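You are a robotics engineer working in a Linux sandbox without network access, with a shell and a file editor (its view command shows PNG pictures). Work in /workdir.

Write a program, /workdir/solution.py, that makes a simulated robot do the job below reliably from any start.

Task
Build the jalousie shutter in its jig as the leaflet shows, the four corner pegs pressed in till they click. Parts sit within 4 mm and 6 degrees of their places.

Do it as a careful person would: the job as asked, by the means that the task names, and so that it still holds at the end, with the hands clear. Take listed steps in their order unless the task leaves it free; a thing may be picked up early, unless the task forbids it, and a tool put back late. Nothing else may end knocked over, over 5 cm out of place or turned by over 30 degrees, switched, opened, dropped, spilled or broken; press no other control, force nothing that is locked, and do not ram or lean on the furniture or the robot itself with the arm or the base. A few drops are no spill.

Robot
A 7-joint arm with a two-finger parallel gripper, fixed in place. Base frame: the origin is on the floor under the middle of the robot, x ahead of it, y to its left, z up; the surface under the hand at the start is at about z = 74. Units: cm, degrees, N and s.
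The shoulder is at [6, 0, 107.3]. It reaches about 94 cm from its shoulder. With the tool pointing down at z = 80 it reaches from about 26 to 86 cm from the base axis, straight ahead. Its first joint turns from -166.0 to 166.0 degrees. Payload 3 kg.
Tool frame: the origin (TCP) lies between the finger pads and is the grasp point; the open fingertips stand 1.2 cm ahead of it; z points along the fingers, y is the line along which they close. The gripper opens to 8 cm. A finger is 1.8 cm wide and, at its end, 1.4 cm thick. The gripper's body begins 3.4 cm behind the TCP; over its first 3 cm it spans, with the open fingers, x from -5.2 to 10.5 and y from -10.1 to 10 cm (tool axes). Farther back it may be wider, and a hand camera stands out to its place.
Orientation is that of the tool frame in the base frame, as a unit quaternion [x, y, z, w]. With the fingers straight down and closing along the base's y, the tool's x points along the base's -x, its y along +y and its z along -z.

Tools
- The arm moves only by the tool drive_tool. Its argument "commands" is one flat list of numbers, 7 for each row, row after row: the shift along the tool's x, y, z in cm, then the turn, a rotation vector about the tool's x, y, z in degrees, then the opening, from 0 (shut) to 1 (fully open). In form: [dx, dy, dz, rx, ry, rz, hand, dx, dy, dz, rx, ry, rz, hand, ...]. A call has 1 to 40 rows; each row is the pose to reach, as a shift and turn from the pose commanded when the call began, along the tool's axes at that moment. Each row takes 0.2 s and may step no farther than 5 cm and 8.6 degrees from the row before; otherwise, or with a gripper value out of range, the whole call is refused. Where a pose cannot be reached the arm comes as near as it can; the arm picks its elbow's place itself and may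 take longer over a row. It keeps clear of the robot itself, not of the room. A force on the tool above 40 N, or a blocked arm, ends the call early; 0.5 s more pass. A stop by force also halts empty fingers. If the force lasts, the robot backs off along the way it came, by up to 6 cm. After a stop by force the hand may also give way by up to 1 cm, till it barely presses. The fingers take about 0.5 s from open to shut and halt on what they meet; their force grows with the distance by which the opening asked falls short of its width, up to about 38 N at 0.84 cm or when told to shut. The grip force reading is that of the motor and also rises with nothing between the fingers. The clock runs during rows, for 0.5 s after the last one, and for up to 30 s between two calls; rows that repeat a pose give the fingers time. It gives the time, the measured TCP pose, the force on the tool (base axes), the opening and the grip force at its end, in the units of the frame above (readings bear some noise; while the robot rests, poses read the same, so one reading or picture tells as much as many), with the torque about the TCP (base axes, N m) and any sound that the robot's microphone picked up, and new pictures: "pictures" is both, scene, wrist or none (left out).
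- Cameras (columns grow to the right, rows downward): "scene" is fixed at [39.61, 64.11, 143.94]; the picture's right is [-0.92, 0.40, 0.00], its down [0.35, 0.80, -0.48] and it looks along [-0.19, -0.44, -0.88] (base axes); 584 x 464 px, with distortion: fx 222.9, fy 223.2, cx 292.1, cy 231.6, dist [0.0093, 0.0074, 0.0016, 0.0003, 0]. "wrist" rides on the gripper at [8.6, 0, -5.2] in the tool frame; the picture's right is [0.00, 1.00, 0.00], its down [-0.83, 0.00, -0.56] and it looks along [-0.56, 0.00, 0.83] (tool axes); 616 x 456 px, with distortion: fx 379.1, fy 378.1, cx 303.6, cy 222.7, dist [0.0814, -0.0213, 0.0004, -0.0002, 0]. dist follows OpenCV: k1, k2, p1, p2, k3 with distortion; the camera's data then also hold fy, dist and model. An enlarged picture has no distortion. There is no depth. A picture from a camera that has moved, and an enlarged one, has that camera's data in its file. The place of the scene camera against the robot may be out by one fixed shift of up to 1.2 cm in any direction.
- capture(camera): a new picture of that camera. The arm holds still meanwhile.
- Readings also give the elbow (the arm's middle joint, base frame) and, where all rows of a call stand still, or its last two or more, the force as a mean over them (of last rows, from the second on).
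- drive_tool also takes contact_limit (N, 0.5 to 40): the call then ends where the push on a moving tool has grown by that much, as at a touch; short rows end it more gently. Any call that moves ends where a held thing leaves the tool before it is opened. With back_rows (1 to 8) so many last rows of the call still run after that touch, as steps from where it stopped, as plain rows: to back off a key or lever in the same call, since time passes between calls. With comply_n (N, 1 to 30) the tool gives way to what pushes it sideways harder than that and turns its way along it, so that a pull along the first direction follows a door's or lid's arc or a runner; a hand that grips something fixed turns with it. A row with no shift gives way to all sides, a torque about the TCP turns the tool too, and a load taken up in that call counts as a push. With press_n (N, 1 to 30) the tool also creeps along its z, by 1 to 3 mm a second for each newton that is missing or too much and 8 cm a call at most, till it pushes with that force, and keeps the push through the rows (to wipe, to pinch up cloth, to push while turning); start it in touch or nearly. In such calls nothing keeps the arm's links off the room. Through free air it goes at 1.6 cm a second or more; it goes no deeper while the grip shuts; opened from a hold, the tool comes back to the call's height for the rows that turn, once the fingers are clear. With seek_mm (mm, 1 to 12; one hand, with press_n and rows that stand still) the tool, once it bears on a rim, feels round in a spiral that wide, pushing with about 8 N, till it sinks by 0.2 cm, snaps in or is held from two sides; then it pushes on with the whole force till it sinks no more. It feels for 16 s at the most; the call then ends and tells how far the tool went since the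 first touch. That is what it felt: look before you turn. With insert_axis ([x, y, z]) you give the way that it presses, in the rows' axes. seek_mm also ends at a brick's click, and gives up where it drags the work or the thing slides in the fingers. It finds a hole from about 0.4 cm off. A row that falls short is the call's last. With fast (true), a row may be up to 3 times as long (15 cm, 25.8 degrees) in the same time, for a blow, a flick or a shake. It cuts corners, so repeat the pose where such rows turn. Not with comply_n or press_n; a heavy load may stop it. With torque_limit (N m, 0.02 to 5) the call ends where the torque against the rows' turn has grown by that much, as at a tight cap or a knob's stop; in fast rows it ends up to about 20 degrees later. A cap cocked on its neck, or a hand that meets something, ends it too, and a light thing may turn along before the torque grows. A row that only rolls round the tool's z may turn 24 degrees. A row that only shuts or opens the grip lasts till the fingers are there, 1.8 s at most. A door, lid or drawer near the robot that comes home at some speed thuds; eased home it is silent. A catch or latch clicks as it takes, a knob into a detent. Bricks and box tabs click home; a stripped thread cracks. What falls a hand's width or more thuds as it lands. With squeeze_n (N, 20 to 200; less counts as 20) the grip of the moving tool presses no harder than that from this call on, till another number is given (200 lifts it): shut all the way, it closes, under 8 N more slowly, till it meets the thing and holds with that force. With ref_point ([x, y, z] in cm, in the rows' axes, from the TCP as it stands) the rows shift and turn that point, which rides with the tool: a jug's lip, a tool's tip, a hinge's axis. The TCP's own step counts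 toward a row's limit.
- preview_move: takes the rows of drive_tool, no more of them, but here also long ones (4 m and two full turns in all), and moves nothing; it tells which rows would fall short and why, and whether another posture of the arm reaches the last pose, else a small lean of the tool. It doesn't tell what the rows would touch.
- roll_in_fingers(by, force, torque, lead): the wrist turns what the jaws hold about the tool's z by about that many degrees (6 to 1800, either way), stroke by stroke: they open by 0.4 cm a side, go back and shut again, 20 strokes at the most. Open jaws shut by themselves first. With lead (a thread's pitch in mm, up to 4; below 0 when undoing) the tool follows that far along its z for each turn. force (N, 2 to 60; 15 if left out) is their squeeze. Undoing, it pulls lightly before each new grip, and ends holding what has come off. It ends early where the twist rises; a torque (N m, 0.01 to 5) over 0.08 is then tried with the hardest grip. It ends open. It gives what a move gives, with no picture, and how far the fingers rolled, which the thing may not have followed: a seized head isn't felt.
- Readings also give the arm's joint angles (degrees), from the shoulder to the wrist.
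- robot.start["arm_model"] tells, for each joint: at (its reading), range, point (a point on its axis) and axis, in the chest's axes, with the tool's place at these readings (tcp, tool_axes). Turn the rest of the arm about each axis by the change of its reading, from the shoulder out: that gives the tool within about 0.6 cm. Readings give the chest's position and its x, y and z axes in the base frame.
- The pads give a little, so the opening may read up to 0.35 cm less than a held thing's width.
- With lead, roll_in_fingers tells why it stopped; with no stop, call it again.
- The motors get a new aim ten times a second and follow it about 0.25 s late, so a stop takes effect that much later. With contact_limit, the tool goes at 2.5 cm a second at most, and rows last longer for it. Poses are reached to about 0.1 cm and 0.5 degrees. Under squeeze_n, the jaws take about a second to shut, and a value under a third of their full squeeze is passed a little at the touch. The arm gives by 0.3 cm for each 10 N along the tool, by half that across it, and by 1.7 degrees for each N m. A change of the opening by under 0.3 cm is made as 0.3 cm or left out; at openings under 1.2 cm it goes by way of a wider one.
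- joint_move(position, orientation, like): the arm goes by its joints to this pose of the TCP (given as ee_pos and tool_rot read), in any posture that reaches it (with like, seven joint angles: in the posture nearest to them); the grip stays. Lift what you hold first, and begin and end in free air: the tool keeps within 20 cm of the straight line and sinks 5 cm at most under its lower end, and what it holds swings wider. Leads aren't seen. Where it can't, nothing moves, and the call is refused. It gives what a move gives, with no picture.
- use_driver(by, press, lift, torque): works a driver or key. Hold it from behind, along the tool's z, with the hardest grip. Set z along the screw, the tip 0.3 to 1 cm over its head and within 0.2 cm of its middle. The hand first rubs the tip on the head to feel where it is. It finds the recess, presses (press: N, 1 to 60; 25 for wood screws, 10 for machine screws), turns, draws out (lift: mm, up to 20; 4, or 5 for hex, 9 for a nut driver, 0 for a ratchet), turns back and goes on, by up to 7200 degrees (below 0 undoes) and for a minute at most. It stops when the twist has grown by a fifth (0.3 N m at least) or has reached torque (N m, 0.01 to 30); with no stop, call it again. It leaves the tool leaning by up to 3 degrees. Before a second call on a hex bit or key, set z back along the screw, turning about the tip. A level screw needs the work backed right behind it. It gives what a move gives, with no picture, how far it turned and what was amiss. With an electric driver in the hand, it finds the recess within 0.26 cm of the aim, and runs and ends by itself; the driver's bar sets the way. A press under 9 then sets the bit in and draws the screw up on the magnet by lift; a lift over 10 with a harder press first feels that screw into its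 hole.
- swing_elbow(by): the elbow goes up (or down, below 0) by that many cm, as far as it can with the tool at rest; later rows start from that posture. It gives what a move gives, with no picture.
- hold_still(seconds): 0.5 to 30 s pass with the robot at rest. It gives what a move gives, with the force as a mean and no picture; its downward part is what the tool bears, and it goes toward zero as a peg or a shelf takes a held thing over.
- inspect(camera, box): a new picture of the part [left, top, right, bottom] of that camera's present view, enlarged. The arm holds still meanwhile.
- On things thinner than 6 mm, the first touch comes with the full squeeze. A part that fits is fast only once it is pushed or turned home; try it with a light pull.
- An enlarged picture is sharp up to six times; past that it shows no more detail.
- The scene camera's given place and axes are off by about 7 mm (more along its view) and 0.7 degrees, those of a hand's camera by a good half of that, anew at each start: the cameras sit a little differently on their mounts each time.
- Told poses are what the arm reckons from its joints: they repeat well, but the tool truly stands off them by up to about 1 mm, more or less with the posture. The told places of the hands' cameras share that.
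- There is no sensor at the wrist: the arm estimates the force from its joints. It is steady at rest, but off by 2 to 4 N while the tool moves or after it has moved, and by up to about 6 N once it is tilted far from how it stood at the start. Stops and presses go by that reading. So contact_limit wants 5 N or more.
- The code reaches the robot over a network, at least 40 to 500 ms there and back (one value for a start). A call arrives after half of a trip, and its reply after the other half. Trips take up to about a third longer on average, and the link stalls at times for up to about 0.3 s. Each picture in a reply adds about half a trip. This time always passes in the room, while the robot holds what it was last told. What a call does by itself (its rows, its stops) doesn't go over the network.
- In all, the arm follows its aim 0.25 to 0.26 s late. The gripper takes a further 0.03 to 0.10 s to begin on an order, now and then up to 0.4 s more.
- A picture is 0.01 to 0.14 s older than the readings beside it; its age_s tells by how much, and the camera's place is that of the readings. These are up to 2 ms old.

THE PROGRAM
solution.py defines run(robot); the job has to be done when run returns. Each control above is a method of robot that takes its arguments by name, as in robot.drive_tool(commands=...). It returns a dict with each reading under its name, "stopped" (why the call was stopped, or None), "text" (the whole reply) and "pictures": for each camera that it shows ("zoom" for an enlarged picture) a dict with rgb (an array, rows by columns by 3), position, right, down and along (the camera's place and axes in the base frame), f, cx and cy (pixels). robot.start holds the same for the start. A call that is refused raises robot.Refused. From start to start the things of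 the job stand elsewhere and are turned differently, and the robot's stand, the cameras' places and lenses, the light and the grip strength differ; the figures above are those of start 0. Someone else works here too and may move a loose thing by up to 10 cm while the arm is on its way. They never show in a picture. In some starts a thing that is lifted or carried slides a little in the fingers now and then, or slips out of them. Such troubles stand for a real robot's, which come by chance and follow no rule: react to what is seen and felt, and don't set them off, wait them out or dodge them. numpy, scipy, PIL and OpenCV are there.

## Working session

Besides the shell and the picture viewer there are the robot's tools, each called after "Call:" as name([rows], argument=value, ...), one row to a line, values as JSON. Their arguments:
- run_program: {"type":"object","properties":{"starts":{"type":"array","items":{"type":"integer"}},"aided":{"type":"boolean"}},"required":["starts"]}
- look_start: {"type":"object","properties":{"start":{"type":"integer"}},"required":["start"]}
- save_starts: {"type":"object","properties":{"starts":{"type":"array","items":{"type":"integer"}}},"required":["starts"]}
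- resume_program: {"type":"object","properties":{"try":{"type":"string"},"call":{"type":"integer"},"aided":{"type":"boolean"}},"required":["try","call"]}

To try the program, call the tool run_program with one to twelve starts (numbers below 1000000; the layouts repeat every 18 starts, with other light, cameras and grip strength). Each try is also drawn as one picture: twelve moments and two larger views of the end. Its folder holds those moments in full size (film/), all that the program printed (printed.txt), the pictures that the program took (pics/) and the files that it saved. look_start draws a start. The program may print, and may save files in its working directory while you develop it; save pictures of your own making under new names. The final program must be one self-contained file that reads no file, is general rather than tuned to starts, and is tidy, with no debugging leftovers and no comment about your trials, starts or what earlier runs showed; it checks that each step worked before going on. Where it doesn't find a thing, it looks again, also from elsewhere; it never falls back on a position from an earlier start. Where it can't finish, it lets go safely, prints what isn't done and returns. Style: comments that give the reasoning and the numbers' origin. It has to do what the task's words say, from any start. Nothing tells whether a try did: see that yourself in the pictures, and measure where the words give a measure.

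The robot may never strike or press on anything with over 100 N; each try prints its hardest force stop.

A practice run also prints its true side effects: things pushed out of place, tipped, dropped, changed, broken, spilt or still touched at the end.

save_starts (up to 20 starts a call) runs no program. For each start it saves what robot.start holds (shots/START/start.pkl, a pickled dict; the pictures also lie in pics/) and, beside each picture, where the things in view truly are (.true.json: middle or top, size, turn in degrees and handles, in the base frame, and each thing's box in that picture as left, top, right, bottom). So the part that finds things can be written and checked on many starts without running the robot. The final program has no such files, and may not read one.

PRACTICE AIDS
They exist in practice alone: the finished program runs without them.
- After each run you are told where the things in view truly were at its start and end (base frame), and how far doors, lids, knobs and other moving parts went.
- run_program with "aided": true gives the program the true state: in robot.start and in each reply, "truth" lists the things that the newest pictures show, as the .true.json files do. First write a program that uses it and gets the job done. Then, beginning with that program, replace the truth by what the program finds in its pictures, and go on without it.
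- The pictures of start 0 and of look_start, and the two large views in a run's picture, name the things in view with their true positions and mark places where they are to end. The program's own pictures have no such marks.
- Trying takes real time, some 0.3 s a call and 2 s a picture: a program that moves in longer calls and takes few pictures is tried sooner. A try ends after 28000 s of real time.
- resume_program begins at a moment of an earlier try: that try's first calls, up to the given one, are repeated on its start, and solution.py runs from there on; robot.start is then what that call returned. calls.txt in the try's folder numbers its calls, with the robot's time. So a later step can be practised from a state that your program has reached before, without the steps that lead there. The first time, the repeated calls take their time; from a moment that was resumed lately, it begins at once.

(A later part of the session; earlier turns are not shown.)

```bash
cd /workdir; cat src/c_arm.py src/d_job.py
```

```text
# ---------------------------------------------------------------------------------------------
# The arm
# ---------------------------------------------------------------------------------------------

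FULL_OPENING = 8.0
FINGERTIP = 1.2                          # ahead of the TCP
CAMERA = shift(8.6, 0.0, -5.2) @ turn(y=-34.37) @ turn(z=90)     # as given, in the tool's frame


def facing_down(heading=0.0, lean=0.0):
    """The tool's attitude with the camera looking toward heading and the fingers leaning that way."""
    return turn(z=heading) @ turn(y=180 - lean)


def tilt_and_heading(pose):
    """Splits the tool's attitude into a turn about the vertical and then a tilt about a level axis."""
    axis = np.cross(-Z, pose[:3, 2])
    tilt = axis / (norm(axis) + 1e-12) * np.degrees(np.arctan2(norm(axis), -pose[2, 2]))
    return tilt, bearing(-(turn(*-tilt) @ pose)[:3, 0])


def hand_points(opening):
    """Points on the fingers and on the underside of the hand, in the tool's frame."""
    fingers = [(x, side * (opening / 2 + y), z) for x in (-0.9, 0, 0.9) for side in (-1, 1)
               for y, z in ((0, 1.2), (0.7, 1.2), (1.4, 1.2), (1.4, 0.2), (1.4, -0.8), (2.0, -1.6), (2.6, -2.4))]
    body = [(x, y, -3.45) for x in (-2, 0, 2) for y in np.linspace(-9.4, 9.4, 39)]
    corners = [(x, y, z) for x in (-2, 0, 2) for y in (-10.1, 10.1) for z in np.arange(-4.3, -9, -0.5)]
    brackets = [(x, y, z) for x, z in ((-5.2, -4.4), (9.9, -4.9)) for y in np.linspace(-3, 3, 7)]
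    return np.array(fingers + body + corners + brackets)


def clearance(tool, opening, things):
    """How near the hand comes to any of the things."""
    points = apply(tool, hand_points(opening))
    return min(thing.distance(points).min() for thing in things)


def way_out(tool):
    """The steepest way up that stays between the pads."""
    way = Z - tool[2, 1] * tool[:3, 1]
    return way / norm(way)


class Mishap(Exception):
    """A step went wrong and may be tried again."""


class Arm:
    def __init__(self, robot):
        self.robot, self.reply = robot, robot.start
        self.shoulder = np.add(robot.start['chest position'], (6.0, 0.0, 0.0))
        self.aim, self.asked = self.pose, FULL_OPENING
        self.load = None                 # the held part, in the tool's frame
        self.let_go = None               # the part that last left the fingers, where it did so
        self.mount = np.eye(4)           # the hand camera's true pose against its told one
        self.camera_shifts = []

    @property
    def pose(self):
        pose = shift(*self.reply['ee_pos'])
        pose[:3, :3] = Rotation.from_quat(self.reply['tool_rot']).as_matrix()
        return pose

    def twist(self, pose):
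        """About what the last joint reads at this pose; its range is -209 to 119."""
        return wrap(bearing(pose[:3, 3] - self.shoulder) - tilt_and_heading(pose)[1], -225)

    def reaches(self, pose):
        # The last joint lies 20.7 behind the TCP and 8.8 beside the wrist's centre, which the arm
        # holds easily from 28 to 69.5 from the shoulder.
        flange = pose[:3, 3] - 20.7 * pose[:3, 2] - self.shoulder
        stretch = np.hypot(norm(flange[:2]) - 8.8, flange[2])
        return 28 < stretch < 69.5 and -190 < self.twist(pose) < 106

    def drive(self, poses, **options):
        """Runs through the poses, one a row. Tells whether it got there without a stop."""
        rows = [np.r_[offset(self.aim, pose), self.asked / FULL_OPENING] for pose in poses]
        self.reply = self.robot.drive_tool(commands=np.ravel(rows).tolist(), **options)
        log_call(self, poses[-1], options)  #DBG
        # Rows count from the commanded pose, which isn't told. It is tracked, and pulled toward the
        # noisier reading a little at a time; after a stop only the reading is left.
        miss = offset(poses[-1], self.pose)
        followed = not self.reply['stopped'] and norm(miss[:3]) < 0.2 and norm(miss[3:]) < 0.8
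        self.aim = poses[-1] @ from_six(0.3 * miss) if followed else self.pose
        if self.load and (self.reply['opening'] < 0.15 or 'left the tool' in (self.reply['stopped'] or '')):
            self.unload()
            raise Mishap(f'a {self.let_go.shape.name} slipped out of the fingers')
        return not self.reply['stopped'] and norm(miss[:3]) < 1.0 and norm(miss[3:]) < 2.0

    def path(self, start, end, step):
        """Rows from start to end that ease in and out and turn the way the last joint allows."""
        first, last = (np.r_[tilt_and_heading(pose)[0], bearing(pose[:3, 3] - self.shoulder) - self.twist(pose)]
                       for pose in (start, end))
        count = int(1.3 * max(norm(end[:3, 3] - start[:3, 3]) / step, norm(last - first) / 7.5)) + 1
        poses = []
        for k in range(1, count + 1):
            share = k / count - 0.3 * np.sin(2 * np.pi * k / count) / (2 * np.pi)
            attitude = first + share * (last - first)
            pose = turn(*attitude[:3]) @ facing_down(attitude[3])
            pose[:3, 3] = start[:3, 3] + share * (end[:3, 3] - start[:3, 3])
            poses.append(pose)
        return poses

    def move(self, *stations, step=4.0, picture=False, exact=False, **options):
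        """Goes straight from station to station, with a row's rest at each as the arm lags."""
        poses = []
        for start, end in zip((self.aim, *stations), stations):
            poses += self.path(start, end, step) + [end]
        if exact:
            # The arm drops the last 0.7 mm and 0.35 degrees of a move that fades out, so end briskly.
            poses[-1:] = [raised(stations[-1], 0.3) @ turn(z=1.5)] * 2 + [stations[-1]] * 2
        if picture:
            poses.append(stations[-1])
        while poses:
            # A call holds 40 rows, and its turns are only unambiguous up to half a turn.
            count = next((k for k, pose in enumerate(poses[:40]) if norm(offset(self.aim, pose)[3:]) > 160), 40)
            rows, poses = poses[:count], poses[count:]
            if not self.drive(rows, **options, **({'pictures': 'wrist'} if picture and not poses else {})):
                return False
        return True

    def over(self, pose, floor):
        """The pose, raised as far as it takes to keep the hand and its load above floor."""
        points = np.vstack([hand_points(self.asked)] + ([self.load.corners] if self.load else []))
        return raised(pose, max(0.0, floor - apply(pose, points)[:, 2].min()))

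    def travel(self, goal, floor, *vias, **options):
        """Goes to the goal by way of the vias, keeping above floor except for straight up and down."""
        stations = [self.over(pose, floor) for pose in (self.aim, *vias, goal)]
        up, down = (station[2, 3] > pose[2, 3] + 0.1 for station, pose in ((stations[0], self.aim), (stations[-1], goal)))
        if not self.move(*stations[1 - up:len(stations) - 1 + down], goal, **options):
            raise Mishap('the arm did not get to where it was sent')

    def feel(self, goal, limit=8.0):
        """Creeps to the goal till something is touched. Gives how far short of it the tool stands."""
        way = goal[:3, 3] - self.aim[:3, 3]
        self.move(goal, step=0.5, contact_limit=limit)
        return (goal[:3, 3] - self.pose[:3, 3]) @ way / norm(way)

    def straighten(self):
        """Puts the elbow back on top; it wanders aside over many moves, and that costs reach."""
        if abs(self.reply['joint angles'][2]) > 20:
            self.reply = self.robot.swing_elbow(by=15.0)
            log_call(self, self.aim, {'swing': 1})  #DBG
            self.aim = self.pose

    def set_opening(self, opening):
        self.unload()
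        self.asked = opening
        self.drive([self.aim] * 2)
        return self.reply['opening']

    def unload(self):
        if self.load:
            self.load, self.let_go = None, Thing(self.load.shape, self.pose @ self.load.pose)

    def withdraw(self, distance, **options):
        self.move(shift(*(distance * way_out(self.aim))) @ self.aim, step=1.5, **options)

    def press(self, poses, force, **options):
        """Runs through the poses while it bears straight down with this force."""
        self.drive(poses, press_n=force, insert_axis=(-self.aim[2, :3]).tolist(), **options)

    def view(self):
        """The hand camera's picture of this moment."""
        pictures = self.reply.get('pictures') or {}
        if 'wrist' not in pictures:
            pictures = self.robot.capture(camera='wrist')['pictures']
        picture = pictures['wrist']
        # The camera's told place is steadier than the tool's reading, but has one shift against it.
        self.camera_shifts.append(picture['position'] - (self.pose @ CAMERA)[:3, 3])
        view = View({**picture, 'position': picture['position'] - np.median(self.camera_shifts, axis=0)}, self.mount)
        view.tool, view.opening = view.told @ inv(CAMERA), self.reply['opening']
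        return view


# ---------------------------------------------------------------------------------------------
# The bench: what lies where
# ---------------------------------------------------------------------------------------------

TABLE = 74.0
TALLEST = 6.2            # over the table: the pegs in their block, and the tallest thing at the start
SURE = 0.7               # true finds have a quality of about 0.9 and more, false ones under 0.65
LIKELY = 0.55            # enough for a thing that is expected at that very place
HOLDERS = {SLAT: 'rack', PEG: 'block'}


class Bench:
    def __init__(self, arm):
        self.arm = arm
        self.jig, self.built, self.loose = None, [], []
        self.seats = {SLAT: list(RACK_SEATS), PEG: list(BLOCK_SEATS)}       # the holders' filled ones
        self.area = None         # an outline within which there is surely table

    @property
    def fixed(self):
        return [self.jig, *self.built]

    @property
    def table(self):
        return self.jig.pose[2, 3] - PLATE

    @property
    def top(self):
        return max([self.table + TALLEST] + [thing.corners[:, 2].max() for thing in self.loose])

    def besides(self, *things):
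        return [thing for thing in self.fixed + self.loose if thing not in things]

    def obstacles(self, *things):
        """All but these things, and the table; it is set 0.2 low, as the fingertips may come nearer to it."""
        slab = Shape('table', None, [box((-99, 99), (-99, 99), (-9, -PLATE - 0.2))], None, [])
        return self.besides(*things) + [Thing(slab, self.jig.pose)]

    def known(self, name):
        return [thing for thing in self.loose if thing.shape.name == name]

    def placed(self, name):
        return [thing for thing in self.built if thing.shape.name == name]

    def unseen(self, kind):
        """How many parts of this kind aren't accounted for."""
        return KIT[kind] - len(self.placed(kind.name) + self.known(kind.name) + self.seats.get(kind, []))

    # -- Looking ---------------------------------------------------------------------------

    def look(self, pose):
        self.arm.asked = FULL_OPENING
        self.arm.travel(pose, self.top + 2.3, picture=True)
        view = self.arm.view()
        self.arm.straighten()
        return view

    def look_at(self, point, distance, headings, leans=range(-25, 35, 5)):
        """Looks at a point of the jig's frame, as steeply as the arm can; headings are the jig's too."""
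        for lean, heading in itertools.product(leans, headings):
            pose = self.jig.pose @ facing_down(heading, lean)
            pose[:3, 3] = apply(self.jig.pose, point) - pose[:3, :3] @ apply(CAMERA, distance * Z)
            if self.arm.reaches(pose):
                return self.look(pose)
        return self.look(self.arm.aim)

    def find_jig(self):
        scene = View(self.arm.robot.start['pictures']['scene'])
        pose = search(scene, JIG, shift(z=TABLE + PLATE), (40, 20), 80, step=1.5, count=3)[0][1]
        if pose[:2, 1] @ (pose[:2, 3] - self.arm.shoulder[:2]) < 0:
            pose = pose @ turn(z=180)
        self.jig = Thing(JIG, at_height(pose, TABLE + PLATE))
        views = [self.look_at((0, 0, 0), 36, [90])]
        pose = search(views[0], JIG, shift(z=TABLE + PLATE), pose[:3, 3], 4, step=0.7, count=2)[0][1]
        self.jig.pose = pose if pose[:3, 0] @ self.jig.pose[:3, 0] > 0 else pose @ turn(z=180)
        views.append(self.look_at((30, 0, 0), 42, [80]))
        views.append(self.look_at((0, -3, 0), 35, [90], [15, 5]))
        for heading in (60, 160, 260):
            views.append(self.look(self.jig.pose @ shift(0, -4, 24) @ facing_down(heading)))
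        views.append(self.look_at((-29, 0, 0), 44, [270]))
        self.arm.mount, self.jig.pose = calibrate(views, self.jig.pose)
        dbg('mount', offset(np.eye(4), self.arm.mount), 'jig', xyy(self.jig.pose))  #DBG
        for view in views:
            view.pose, view.tool = view.told @ self.arm.mount, view.told @ inv(CAMERA)
        for view in (views[1], views[6], views[0], views[5]):
            self.survey(view)
        self.area = cv2.convexHull(np.vstack([thing.corners[:, :2] for thing in self.besides()]).astype(np.float32))

    def track(self, thing, view, others, least=SURE):
        """Fits the thing anew near its last place, and tells whether it is there."""
        pose = refine([view], thing.shape, thing.pose, level_spread(thing.pose, 0.5, 0.1), others,
                      (0.4, 0.3, 0.2, 0.1, 0.05, 0, 0))
        score = quality(view, thing.shape, pose, others)
        dbg('track', thing.shape.name, offset(thing.pose, pose), round(score, 2))  #DBG
        if score > least:
            thing.pose = pose
        return score > least

    def survey(self, view, kinds=KIT):
        """Forgets the loose things that this view shows to be gone, and looks for the missing ones."""
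        for thing in list(self.loose):
            others = self.besides(thing)
            if shown(view, thing.shape, thing.pose, others) > 0.8 and not self.track(thing, view, others):
                self.loose.remove(thing)
        wanted = [(holder_shape(kind, seats), 0.0, 1 - len(self.known(HOLDERS[kind])))
                  for kind, seats in self.seats.items() if seats]
        rests = {SLAT: RACK_SEATS[0][2, 3], PEG: BLOCK_SEATS[0][2, 3]}
        wanted += [(kind, rests.get(kind, kind.size[2] / 2), self.unseen(kind)) for kind in kinds]
        for shape, rest, count in wanted:
            if count < 1:
                continue
            # A holder that is partly empty differs from itself turned round.
            turns = 180 if shape in KIT or np.allclose(shape.corners.mean(0)[:2], 0) else 360
            hits = search(view, shape, shift(z=self.table + rest), self.jig.pose[:3, 3], 75, turns=turns, others=self.besides())
            dbg('search', shape.name, [(round(q, 2), xyy(inv(self.jig.pose) @ p).round(1).tolist()) for q, p in hits if q > 0.5])  #DBG
            for score, pose in hits:
                thing, others = Thing(shape, pose), self.besides()
                if count and score > SURE and shown(view, shape, pose, others) > 0.8 and not overlaps(thing, others):
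                    thing = slotted(thing, [view]) if shape is STILE else thing
                    if thing:
                        self.loose.append(thing)
                        count -= 1
        show('survey', view, self.loose)  #DBG

    def look_around(self, pose, kinds=KIT):
        view = self.look_at((inv(self.jig.pose) @ pose)[:3, 3] * (1, 1, 0), 44, [90, 270])
        self.survey(view, kinds)
        return view

    def find_fallen(self, kind, near):
        """Looks from three sides for a part that may lie anyhow, and on anything, near this pose."""
        point = (inv(self.jig.pose) @ near)[:3, 3] * (1, 1, 0)
        # The hand stays on the side of the jig's near edge, away from the leaflet and the walls.
        heading = bearing(point - (0, -30, 0))
        views = [self.look_at(point, 38, [heading, heading + 180])]
        self.survey(views[0], ())
        for side in (-1, 1):
            views.append(self.look_at(point, 33, heading + side * np.array([60, 45, 30]), range(-10, 35, 5)))
        score, pose = hunt(views, kind, at_height(near, self.table)[:3, 3], self.besides())
        dbg('hunt', kind.name, round(score, 2), None if pose is None else offset(self.jig.pose, pose), loud=True)  #DBG
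        for view in views: show('hunt', view, self.besides() + [Thing(kind, pose)] * (pose is not None))  #DBG
        if score < LIKELY:
            return
        part = Thing(kind, pose)
        if kind in (SLAT, STRIP) and pose[2, 2] < 0:
            part.pose = pose @ turn(x=180)
        if kind is STILE and not part.roll():
            part = slotted(part, views)
        if part:
            self.loose.append(part)

    def find(self, name, kind):
        """The loose thing of this name that lies nearest to the jig; kind is it, or stands in it."""
        places = [self.jig.pose @ shift(x, y) for x, y in itertools.product((0, 24, -24, 44, -44), (-12, 8))]
        for place in places:
            if not self.known(name):
                self.look_around(place)
        if not self.known(name) and name != kind.name:
            # The holder isn't filled as it should be, so its parts are sought one by one.
            self.seats[kind] = []
            raise Mishap(f'the {name} is not to be seen')
        for place in places:
            if not self.known(name):
                self.find_fallen(kind, place)
        if not self.known(name):
            raise Mishap(f'no {name} is to be seen')
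        return min(self.known(name), key=lambda thing: norm(thing.pose[:3, 3] - self.jig.pose[:3, 3]))

    def free_places(self, length, width):
        """Poses on the table with so much free room about them, the roomiest first."""
        outline = np.array([(x, y, 0.5) for x in np.linspace(-length / 2, length / 2, 25) for y in (-width / 2, 0, width / 2)])
        grid = itertools.product(range(-50, 51, 2), range(-22, 9, 2), [-PLATE], [0], [0], range(0, 180, 15))
        poses = self.jig.pose @ from_six(list(grid))
        # The leaflet stands behind the jig, from y = 14 on, unless a thing lay there.
        ends = apply_each(poses, outline[[1, -2]] * 0.85)
        inside = [all(cv2.pointPolygonTest(self.area, tuple(end[:2]), False) > 0 for end in pair) for pair in ends]
        poses = poses[inside & (apply(inv(self.jig.pose), ends)[..., 1].max(1) < 12)]
        points = apply_each(poses, outline).reshape(-1, 3)
        room = np.min([thing.distance(points).reshape(len(poses), -1).min(1) for thing in self.besides()], axis=0)
        return list(poses[np.argsort(-room)[:12]])
```

```bash
cd /workdir; cat src/e_build.py dev/hooks.py dev/build.py
```

```text
# ---------------------------------------------------------------------------------------------
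# Building
# ---------------------------------------------------------------------------------------------

class Grip:
    """How a kind of part is taken.

    offsets: from its middle toward the camera, the best first. They bring an end into the picture.
    bite: how far the fingertips reach down from its top. play: between each pad and the part.
    """

    def __init__(self, offsets, bite, width, play, turns=(0, 180)):
        self.offsets, self.bite, self.width, self.play, self.turns = offsets, bite, width, play, turns

    def pose(self, shape, yaw, along, lean):
        tips = FINGERTIP * np.cos(np.radians(lean)) + 0.9 * np.sin(np.radians(abs(lean)))
        return turn(z=yaw) @ shift(-along, 0, shape.size[2] / 2 - self.bite + tips) @ facing_down(0, lean)


GRIPS = {'rail': Grip((2.5, 3.5, 4.5), 2.0, 3.4, 0.5),
         'stile': Grip((0, 1, -1, 2, -2, 3, -3), 2.0, 2.8, 0.5),
         'cover strip': Grip((9.0, 10.0, 11.0), 0.85, 2.8, 0.5),
         'slat': Grip((2.0, 3.0, 4.0, 5.0), 1.85, 0.6, 0.2),
         'peg': Grip((0,), 3.3, 0.8, 0.8)}


class Builder:
    def __init__(self, robot):
        self.arm = Arm(robot)
        self.bench = Bench(self.arm)

    # -- Taking and carrying ---------------------------------------------------------------

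    def plan(self, part, seats, others):
        """The best grasp, as the tool's pose in the part's frame, and the seat that goes with it."""
        arm, grip = self.arm, GRIPS[part.shape.name]
        plans = []
        for yaw, (rank, along), lean in itertools.product(grip.turns, enumerate(grip.offsets), range(0, 25, 4)):
            grasp = grip.pose(part.shape, yaw, along, lean)
            take = part.pose @ grasp
            if arm.reaches(take):
                room = min(clearance(take, grip.width + 2 * grip.play, others), 0.3)
                for seat in seats:
                    put = self.bench.jig.pose @ seat @ grasp
                    twist = abs(arm.twist(take) + 30) + abs(arm.twist(put) + 30)
                    if arm.reaches(put):
                        plans.append((rank + lean / 4 - 40 * room + twist / 60, grasp, seat))
                        plans[-1] += (np.array([yaw, along, lean, room, arm.twist(take), arm.twist(put)]),)  #DBG
        if not plans:
            raise Mishap(f'the {part.shape.name} is out of reach')
        dbg('plan', part.shape.name, min(plans, key=lambda plan: plan[0])[3])  #DBG
        return min(plans, key=lambda plan: plan[0])[1:3]

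    def take(self, source, part, seats, others):
        """Grasps the part, which is the source or stands in it. Gives it in the tool's frame."""
        arm, bench = self.arm, self.bench
        grasp, seat = self.plan(part, seats, others)
        arm.asked = GRIPS[part.shape.name].width + 2 * GRIPS[part.shape.name].play
        above = at_height(part.pose @ grasp, max((part.pose @ grasp)[2, 3] + 2.5, bench.table + TALLEST + 1.8))
        arm.travel(above, bench.clear, exact=True, picture=True)
        view, place = arm.view(), inv(source.pose) @ part.pose
        there = bench.track(source, view, bench.besides(source))
        if there and part is not source:
            part.pose = source.pose @ place
            there = bench.track(part, view, others)
        show('close', view, [source])  #DBG
        if not there:
            raise Mishap(f'the {source.shape.name} is no longer where it was')
        arm.aim = arm.aim @ from_six(0.6 * offset(arm.aim, view.tool))
        goal = part.pose @ grasp
        arm.move(at_height(goal, above[2, 3] - 0.6), exact=True)
        if arm.feel(goal, 6.0) > 0.25:
            arm.move(above, step=1.5)
            raise Mishap(f'the fingers touched something at the {part.shape.name}')
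        opening = arm.asked
        if abs(arm.set_opening(0.0) - GRIPS[part.shape.name].width) > 0.3:
            arm.set_opening(opening)
            arm.move(above, step=1.5)
            raise Mishap(f'the fingers missed the {part.shape.name}')
        arm.holding = True
        arm.move(raised(goal, bench.table + TALLEST + 1 + part.shape.size[2] / 2 - part.pose[2, 3]), step=1.5, picture=True)
        held = Thing(part.shape, inv(grasp))
        self.in_hand(held, arm.view())
        return held, seat

    def in_hand(self, held, view):
        shape, expected = held.shape, view.tool @ held.pose
        pose = refine([view], shape, expected, [0.2, 0.1, 0.01, 0.3, 0.05, 0.3], slacks=(0.15, 0.1, 0.05, 0.02, 0, 0))
        score = quality(view, shape, pose)
        dbg('tight', offset(expected, pose), round(score, 2))  #DBG
        if shape is not PEG and (score < 0.8 or shape is not SLAT):
            pose = best_nearby(view, shape, expected, (span(1.2, 0.12), [0], span(1.5, 0.15), [0], span(10, 1), [0]), 0.05)
            pose = refine([view], shape, pose, [0.3, 0.1, 0.3, 0.3, 2, 0.3], slacks=(0.15, 0.1, 0.05, 0.02, 0, 0))
            score = quality(view, shape, pose)
        if shape is PEG: zoom(self.arm, view, apply(pose, [(0,0,-2.9),(0,0,2.0)]), 'pegzoom')  #DBG
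        if shape is SLAT: zoom(self.arm, view, apply(pose, [(-np.sign(held.pose[0,0])*-7.9*np.sign(held.pose[0,3]*held.pose[0,0])*np.sign(held.pose[0,0])*-1,0,-1.9),(0,0,1.9)])[:0].tolist()+apply(view.tool,[(-9.9,0,3),(-9.9,0,-1),(0,0,1)]).tolist(), 'slatzoom')  #DBG
        miss = offset(expected, pose)  #DBG
        dbg('in hand', shape.name, miss, round(score, 2), loud=score < 0.8 or norm(miss[:3]) > 0.25 or norm(miss[3:]) > 1.5)  #DBG
        show('held', view, [Thing(shape, pose)])  #DBG
        held.pose = inv(view.tool) @ pose
        return score

    def fetch(self, kind, seats_for):
        """Takes a part of this kind, from the table or from its holder."""
        bench = self.bench
        for _ in range(5):
            if kind in bench.seats:
                source = bench.find('rack' if kind is SLAT else 'block')
                seats = sorted(bench.seats[kind], key=lambda seat: -norm((source.pose @ seat)[:3, 3] - bench.jig.pose[:3, 3]))
                ends = [seat for seat in seats if seat is bench.seats[kind][0] or seat is bench.seats[kind][-1]]
                left = [seat for seat in bench.seats[kind] if seat is not ends[-1]]
                part = Thing(kind, source.pose @ ends[-1])
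                others = bench.besides(source) + [Thing(kind, source.pose @ seat) for seat in left]
            else:
                source = part = bench.find(kind.name)
                others = bench.besides(source)
            try:
                held, seat = self.take(source, part, seats_for(part.shape), others)
            except Mishap as mishap:
                dbg('mishap', mishap, loud=True)  #DBG
                bench.look_around(source.pose)
                continue
            if part is source:
                bench.stock[kind] -= 1
                bench.loose.remove(source)
            else:
                bench.seats[kind] = left
                if left:
                    source.shape = holder_shape(kind, left)
                else:
                    bench.loose.remove(source)
            return held, seat
        raise Mishap(f'no {kind.name} could be taken')

    def sight(self, held, hover):
        """Carries the part to hover and measures it and the work in one picture.

        Gives the view, and the transform from true poses to those that the arm has to be told.
        """
        arm, bench, shape = self.arm, self.bench, held.shape
        goal = hover @ inv(held.pose)
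        height = max(arm.aim[2, 3], goal[2, 3])
        # A long part is turned in front of the jig's middle, so that it swings clear of the leaflet.
        forward = max(0.0, (inv(bench.jig.pose) @ hover)[1, 3] + 6)
        vias = [at_height(shift(*(-forward * bench.jig.pose[:3, 1])) @ goal, height)] * int(shape.size[0] > 30 and forward > 1)
        arm.travel(goal, height, *vias, step=3.0, picture=True, exact=True)
        view = arm.view()
        arm.aim = arm.aim @ from_six(0.6 * offset(arm.aim, view.tool))
        score = self.in_hand(held, view)
        pose = view.tool @ held.pose
        before = view.pose  #DBG
        told = register(view, bench.fixed, [Thing(shape, pose)])
        dbg('register', offset(before, view.pose))  #DBG
        show('hover', view, bench.fixed + [Thing(shape, view.tool @ held.pose)])  #DBG
        if score < 0.4:
            raise Mishap(f'the {shape.name} is not in the hand')
        return view, told

    def heading(self):
        """Where the camera looks now, in the jig's frame."""
        return tilt_and_heading(inv(self.bench.jig.pose) @ self.arm.aim)[1]

    # -- Rails, stiles and cover strips ----------------------------------------------------

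    def lay(self, kind, seats_for, entry, ledge):
        """Lays a long part between the posts.

        Its ends pass the posts' tops at entry over its seat. From ledge down it is hemmed in on
        the inner side as well.
        """
        arm, bench = self.arm, self.bench
        held, seat = self.fetch(kind, seats_for)
        shape, jig = held.shape, bench.jig.pose
        inward = -seat[:3, 3] * (1, 1, 0) / norm(seat[:2, 3])
        far, inner = -np.sign(held.pose[0, 0]), np.sign(inward @ seat[:3, 1])
        back = -far * seat[:3, 0] * (shape.size[0] / 2 - abs(inv(held.pose)[0, 3]) - 5)
        hover = jig @ shift(*(6 * inward + back)) @ at_height(seat, TALLEST + shape.size[2] / 2)
        _, told = self.sight(held, hover)
        pivot = shift(far * shape.size[0] / 2, 0, POST + 0.2 - entry - seat[2, 3])

        def tool_at(lengthwise, outward, height, pitch):
            pose = seat @ shift(far * lengthwise, -inner * outward, height) @ pivot @ turn(y=far * pitch) @ inv(pivot)
            return told @ jig @ pose @ inv(held.pose)

        wall, inside, pressed = 0.2, max(entry - 0.6, ledge), ledge - 0.15
        stages = np.array([(-0.4, -0.4, entry + 0.5, 5), (-0.4, -0.4, inside, 5), (wall, -0.4, inside, 5),
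                           (wall, -0.4, inside, 0), (0, -0.4, pressed, 0), (0, wall, pressed, 0),
                           (0, wall, max(ledge - 0.5, 0), 0), (0, 0.02, 0.1, 0), (0, 0.02, -0.05, 0)])
        arm.travel(tool_at(*stages[0]), arm.aim[2, 3], exact=True)
        rows = []
        for start, end in zip(stages, stages[1:]):
            count = int(norm((end - start) / (0.5, 0.5, 0.5, 1.2))) + 1
            rows += [tool_at(*(start + (end - start) * min(1, k / count))) for k in range(1, count + 2)]
        arm.drive(rows + rows[-1:], contact_limit=20, pictures='wrist')
        view = arm.view()
        pose = refine([view], shape, view.tool @ held.pose, [0.3, 0.1, 0.3, 0.3, 2, 0.3], bench.fixed)
        dbg('down', offset(told @ jig @ seat, pose), arm.reply['torque'])  #DBG
        show('down', view, [Thing(shape, pose)])  #DBG
        arm.set_opening(shape.size[1] + 1.0)
        arm.move(raised(arm.aim, 3), step=1.5)
        view = bench.look_at(seat[:3, 3], 13 + 0.7 * shape.size[0], [self.heading()])
        register(view, bench.fixed, [Thing(shape, jig @ seat)])
        pose = refine([view], shape, jig @ seat, [0.3, 0.3, 0.3, 1, 1, 1], bench.fixed)
        miss, score = offset(jig @ seat, pose), quality(view, shape, pose, bench.fixed)
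        dbg('check', shape.name, miss, round(score, 2), loud=norm(miss[:3])>0.2 or score<0.8)  #DBG
        show('check', view, bench.fixed + [Thing(shape, pose)])  #DBG
        if score < SURE:
            raise Mishap(f'the {shape.name} is not in its place')
        bench.built.append(Thing(shape, refine([view], shape, jig @ seat, [0.1, 0.1, 0.01, 0.01, 0.01, 0.3], bench.fixed)))

    # -- Slats -----------------------------------------------------------------------------

    def slot(self, k):
        """The k-th pair of slots in the jig's frame: z up the slot, the origin in a seated slat's middle."""
        ends = sorted((apply(inv(self.bench.jig.pose) @ thing.pose, (SLOTS[k], 0, 0))
                       for thing in self.bench.built if thing.shape.name == 'stile'), key=lambda end: end[1])
        x, y, _ = np.mean(ends, axis=0)
        return shift(x, y, SLOT_LEVEL) @ turn(z=bearing(ends[1] - ends[0]) - 90) @ turn(y=SLOT_LEAN)

    def slide_slat(self, k):
        arm, bench = self.arm, self.bench
        jig = bench.jig.pose
        held, seat = self.fetch(SLAT, lambda shape: [self.slot(k) @ shift(z=3) @ turn(z=yaw) for yaw in (90, -90)])
        facing_way = turn(z=bearing((inv(self.slot(k)) @ seat)[:3, 0]))

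        def slat_at(out, tilt, aside=0.0):
            return jig @ self.slot(k) @ shift(aside, 0, out - 1.9) @ turn(y=tilt - SLOT_LEAN) @ shift(z=1.9) @ facing_way

        table = Thing(Shape('table', None, [box((-99, 99), (-99, 99), (-9, -PLATE))], None, []), jig)
        out, tilt = max(((0.8, 40), (1.4, 40), (2.0, 40), (2.8, 38), (3.1, 36), (3.2, 33), (3.3, 30), (3.35, 28), (3.45, 26)),
                        key=lambda way: min(0.25, *(clearance(slat_at(out, way[1]) @ inv(held.pose), 2.0, bench.besides() + [table])
                                                    for out in np.arange(way[0], 7.5, 0.3))))
        dbg('slat', k, out, tilt)  #DBG
        view, told = self.sight(held, slat_at(7.5, tilt))
        tool_at = lambda *place: told @ slat_at(*place) @ inv(held.pose)
        arm.move(tool_at(4.9, tilt, -0.1), exact=True)
        arm.move(tool_at(3.9, tilt, 0.06), tool_at(out, tilt), step=0.5, contact_limit=15)
        dbg('short', offset(arm.pose, tool_at(out, tilt)), arm.reply['force'], loud=bool(arm.reply['stopped']))  #DBG
        show('in', arm.view(), bench.fixed + [Thing(SLAT, inv(told) @ arm.pose @ held.pose)])  #DBG
        arm.set_opening(2.0)
        arm.move(arm.aim @ shift(z=-3), step=1.5)
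        for _ in range(3):
            view = bench.look_at(self.slot(k)[:3, 3], 25, [90])
            register(view, bench.fixed)
            home = slat_at(0, SLOT_LEAN)
            pose = best_nearby(view, SLAT, home, ([0], span(0.3, 0.1), np.arange(0, 3.7, 0.1), [0], [0], [0]), 0.04, bench.fixed)
            pose = refine([view], SLAT, pose, [0.2, 0.1, 0.3, 3, 2, 0.5], bench.fixed, (0.1, 0.05, 0, 0))
            miss = offset(home, pose)
            dbg('slat check', miss, round(quality(view, SLAT, pose, bench.fixed), 2), loud=norm(miss[:3])>0.2)  #DBG
            show('slat', view, bench.fixed + [Thing(SLAT, pose)])  #DBG
            if miss[2] < 0.15:
                break
            arm.asked = 0.0
            tip = lambda out: jig @ self.slot(k) @ shift(z=1.9 + out) @ turn(y=20 - SLOT_LEAN) @ facing_down(90) @ shift(z=-FINGERTIP)
            arm.travel(tip(miss[2] + 1.0), bench.clear + 2)
            dbg('push', arm.feel(tip(0.1), 10), loud=True)  #DBG
            arm.move(arm.aim @ shift(z=-3), step=1.5)
        bench.built.append(Thing(SLAT, home))

    # -- Pegs ------------------------------------------------------------------------------

    def press_peg(self, end, side):
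        arm, bench = self.arm, self.bench
        jig = bench.jig.pose
        home = shift(end * HOLE_X, side * HOLE_Y, FRAME + 1.0 - 1.5)
        held, seat = self.fetch(PEG, lambda shape: [home @ turn(z=yaw) for yaw in range(0, 360, 90)])
        view, told = self.sight(held, raised(jig @ seat, 4.4 + 1.5))
        strip = min((t for t in bench.built if t.shape is STRIP), key=lambda t: norm(t.pose[:3, 3] - (jig @ seat)[:3, 3]))
        hole = min(apply(strip.pose, [(-HOLE_X, 0, 0), (HOLE_X, 0, 0)]), key=lambda p: norm(p - (jig @ seat)[:3, 3]))
        pose = jig @ seat
        pose[:2, 3] = hole[:2]
        goal = told @ pose @ inv(held.pose)
        arm.move(raised(goal, 4.4 + 0.4), exact=True)
        short = arm.feel(raised(goal, 2.25), 10)
        dbg('peg', round(short, 2), arm.reply['force'], loud=True)  #DBG
        show('in', arm.view(), bench.fixed)  #DBG
        arm.set_opening(2.6)
        arm.move(raised(arm.aim, 4.5), step=1.5, picture=True)
        view = arm.view()
        register(view, bench.fixed)
        fit = best_nearby(view, PEG, pose, ([0], [0], np.arange(0, 3, 0.1), [0], [0], [0]), 0.04, bench.fixed)
        dbg('standing', offset(pose, fit), quality(view, PEG, fit, bench.fixed))  #DBG
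        show('peg', view, bench.fixed + [Thing(PEG, fit)])  #DBG
        arm.set_opening(0.0)
        tip = lambda out: told @ shift(*pose[:3, 3]) @ shift(z=2.9 + FINGERTIP + out) @ facing_down(tilt_and_heading(goal)[1])
        dbg('touch', arm.feel(tip(0), 6), arm.reply['force'])  #DBG
        for press in (22, 26, 30):
            arm.drive([arm.aim] * 10, press_n=press)
            dbg('press', press, offset(tip(0), arm.pose), arm.reply['force'], 'snap' in arm.reply['text'], loud=True)  #DBG
            if 'snap' in arm.reply['text']:
                break
        arm.move(raised(arm.pose, 3), step=1.5)
        view = bench.look_at(seat[:3, 3], 18, [self.heading()], [10, 0])
        register(view, bench.fixed)
        fit = refine([view], PEG, pose, [0.05, 0.05, 0.5, 0.1, 0.1, 0.1], bench.fixed)
        dbg('peg check', offset(pose, fit), quality(view, PEG, fit, bench.fixed), loud=True)  #DBG
        show('peg', view, bench.fixed + [Thing(PEG, fit)])  #DBG
        bench.built.append(Thing(PEG, pose))

    # -- The leaflet's steps ---------------------------------------------------------------

    def steps(self):
        either_way = lambda seat: lambda shape: [seat, seat @ turn(z=180)]
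        for end in (-1, 1):
            yield 'rail', self.lay, RAIL, either_way(shift(end * (HOLE_X + 0.02), 0, 1.9) @ turn(z=90)), POST, 0.3
        for _ in range(2):
            yield 'stile', self.lay, STILES[0], lambda shape: [shift(0, -HOLE_Y if shape is STILES[1] else HOLE_Y, 1.9)], POST - 1.9, 1.9
        for k in range(9):
            yield 'slat', self.slide_slat, k
        for side in (1, -1):
            yield 'cover strip', self.lay, STRIP, either_way(shift(0, side * HOLE_Y, FRAME + 0.5)), POST - FRAME, 0.0
        for side, end in itertools.product((1, -1), (-1, 1)):
            yield 'peg', self.press_peg, end, side


def run(robot):
    builder = Builder(robot)
    run_dev(builder)  #DBG

# ---- dev hooks ----
import pickle, time, base64
np.set_printoptions(precision=2, suppress=True, linewidth=200)
_LOG = open('log.txt', 'w')
_N = [0, 0]
def dbg(*a, loud=False):
    print(*a, file=_LOG, flush=True)
    if loud: print(*a)
def log_call(arm, goal, options):
    r = arm.reply; _N[0] += 1
    snd = [l for l in r['text'].split('\n') if not l.startswith(('mean force','time_s','ee_pos','tool_rot','force','torque','opening','grip_force','joint','elbow','chest','picture'))]
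    dbg(f"  t={r['time_s']:.1f}", np.array(r['ee_pos']), 'miss', offset(arm.pose, goal), 'F', r['force'], 'op', r['opening'], r['grip_force'],
        'j', np.round(r['joint angles']).astype(int), {k: v for k, v in options.items()}, r['stopped'] or '', snd or '')
def overlay(view, items, s=1.5, others=()):
    im = cv2.resize(view.rgb, None, fx=s, fy=s, interpolation=cv2.INTER_CUBIC)
    for k, (shape, pose) in enumerate(items):
        e = view.visible(shape, pose, list(others) + [Thing(*it) for j, it in enumerate(items) if j != k])
        if not len(e): continue
        _, _, m, f, sc = view.match(e, pose, 0.03); good = f & (abs(m) < 0.9 + 0.03 * sc)
        for u, g in zip(view.project(apply(pose, e[:, :3]))[0], good):
            u = (u + 0.5) * s - 0.5; cv2.circle(im, (int(round(u[0])), int(round(u[1]))), 1, (0, 255, 0) if g else (255, 0, 255), -1)
    return im
def show(tag, view, things):
    _N[1] += 1; name = f'o{_N[1]:03d}_{tag}'.replace(' ', '_')
    cv2.imwrite(name + '.jpg', overlay(view, [(t.shape, t.pose) for t in things])[:, :, ::-1], [cv2.IMWRITE_JPEG_QUALITY, 85])
    pickle.dump(dict(rgb=cv2.imencode('.png', view.rgb)[1], told=view.told, pose=view.pose, focal=view.focal, centre=view.centre, dist=view.dist, tool=view.tool, opening=view.opening,
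                     things=[(t.shape.name, t.pose) for t in things]), open(name + '.pkl', 'wb'))
    dbg('  [', name, ']')
def xyy(p): return np.r_[p[:3, 3], bearing(p[:3, 0])]
RESUME=None; STOP=99
_NAMES={'RAIL':RAIL,'STRIP':STRIP,'SLAT':SLAT,'PEG':PEG,'JIG':JIG,'S1':STILES[1],'S-1':STILES[-1],'S0':STILES[0]}
def dump_state(b,k):
    n=b.bench; names={id(v):k for k,v in _NAMES.items()}
    f=lambda ts:[(names.get(id(t.shape),t.shape.name),t.pose) for t in ts]
    pickle.dump(dict(k=k,t=b.arm.reply['time_s'],jig=n.jig.pose,built=f(n.built),loose=f(n.loose),mount=b.arm.mount,shifts=b.arm.camera_shifts,seats=[n.seats[SLAT],n.seats[PEG]],
        stock={names[id(s)]:c for s,c in n.stock.items()},aim=b.arm.aim,asked=b.arm.asked,shoulder=b.arm.shoulder),open(f'state{k:02d}.pkl','wb'))
def load_state(b,d):
    n=b.bench; n.jig=Thing(JIG,d['jig']); n.seats={SLAT:d['seats'][0],PEG:d['seats'][1]}; n.stock={_NAMES[k]:c for k,c in d['stock'].items()}
    f=lambda ts:[Thing(_NAMES[k] if k in _NAMES else holder_shape(SLAT if k=='rack' else PEG,n.seats[SLAT if k=='rack' else PEG]),p) for k,p in ts]
    n.built,n.loose=f(d['built']),f(d['loose']); a=b.arm; a.mount,a.camera_shifts,a.aim,a.asked,a.shoulder=d['mount'],d['shifts'],d['aim'],d['asked'],d['shoulder']
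    return d['k']
def run_dev(b):
    k0=0
    if RESUME: k0=load_state(b,pickle.loads(base64.b64decode(RESUME)))
    else: b.bench.find_jig()
    for k,(name,f,*a) in enumerate(b.steps()):
        if k<k0: continue
        dump_state(b,k); dbg('=== step',k,name,b.arm.reply['time_s'])
        if k>=STOP: break
        for _ in range(3):
            try:
                f(*a); break
            except Dropped as e:
                dbg('DROPPED',name,xyy(inv(b.bench.jig.pose)@b.arm.pose),loud=True)
                kind={'rail':RAIL,'stile':STILES[0],'cover strip':STRIP,'slat':SLAT,'peg':PEG}[name]
                b.bench.stock[kind]+=1; b.bench.look_around(b.arm.pose)
                if kind in (SLAT,PEG): return
            except Mishap as e:
                dbg('MISHAP',name,e,loud=True); return

def zoom(arm, view, points, tag):
    uv=view.project(np.array(points))[0]; c=uv.mean(0); h=min(220,max(abs(uv-c).max()+15,40))
    c=np.clip(c,(h*1.35,h),(616-h*1.35,456-h))
    r=arm.robot.inspect(camera='wrist',box=[int(c[0]-h*1.35),int(c[1]-h),int(c[0]+h*1.35),int(c[1]+h)])
    p=r['pictures']['zoom']; dbg('zoom',{k:(v if k!='rgb' else np.shape(v)) for k,v in p.items()})
    v=View({**p,'position':p['position']-np.median(arm.camera_shifts,axis=0)},arm.mount); v.tool,v.opening=view.tool,view.opening
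    show(tag,v,[])
import sys, glob, re
final='final' in sys.argv
s=''.join(open(f).read() for f in sorted(glob.glob('/workdir/src/*.py')))
if final:
    s=''.join(l for l in s.splitlines(True) if not l.rstrip().endswith('#DBG'))
else:
    s+=open('/workdir/dev/hooks.py').read()
    for a in sys.argv[1:]:
        if a.startswith('R:'):
            import base64,pickle
            run,k=a[2:].split(':'); d=glob.glob(f'/workdir/runs/{run}_*')[0]; raw=open(f'{d}/state{int(k):02d}.pkl','rb').read(); t=pickle.loads(raw)['t']
            print('resume',d.split('/')[-1],[l for l in open(d+'/calls.txt') if abs(float(l.split()[1])-t)<0.11])
            s+=f'\nRESUME={base64.b64encode(raw)!r}\n'; continue
        s+='\n'+(open(a).read() if a.endswith('.py') else a)+'\n'
open('/workdir/solution.py','w').write(s.rstrip()+'\n')
compile(s,'solution.py','exec'); print(len(s.splitlines()),'lines')
```

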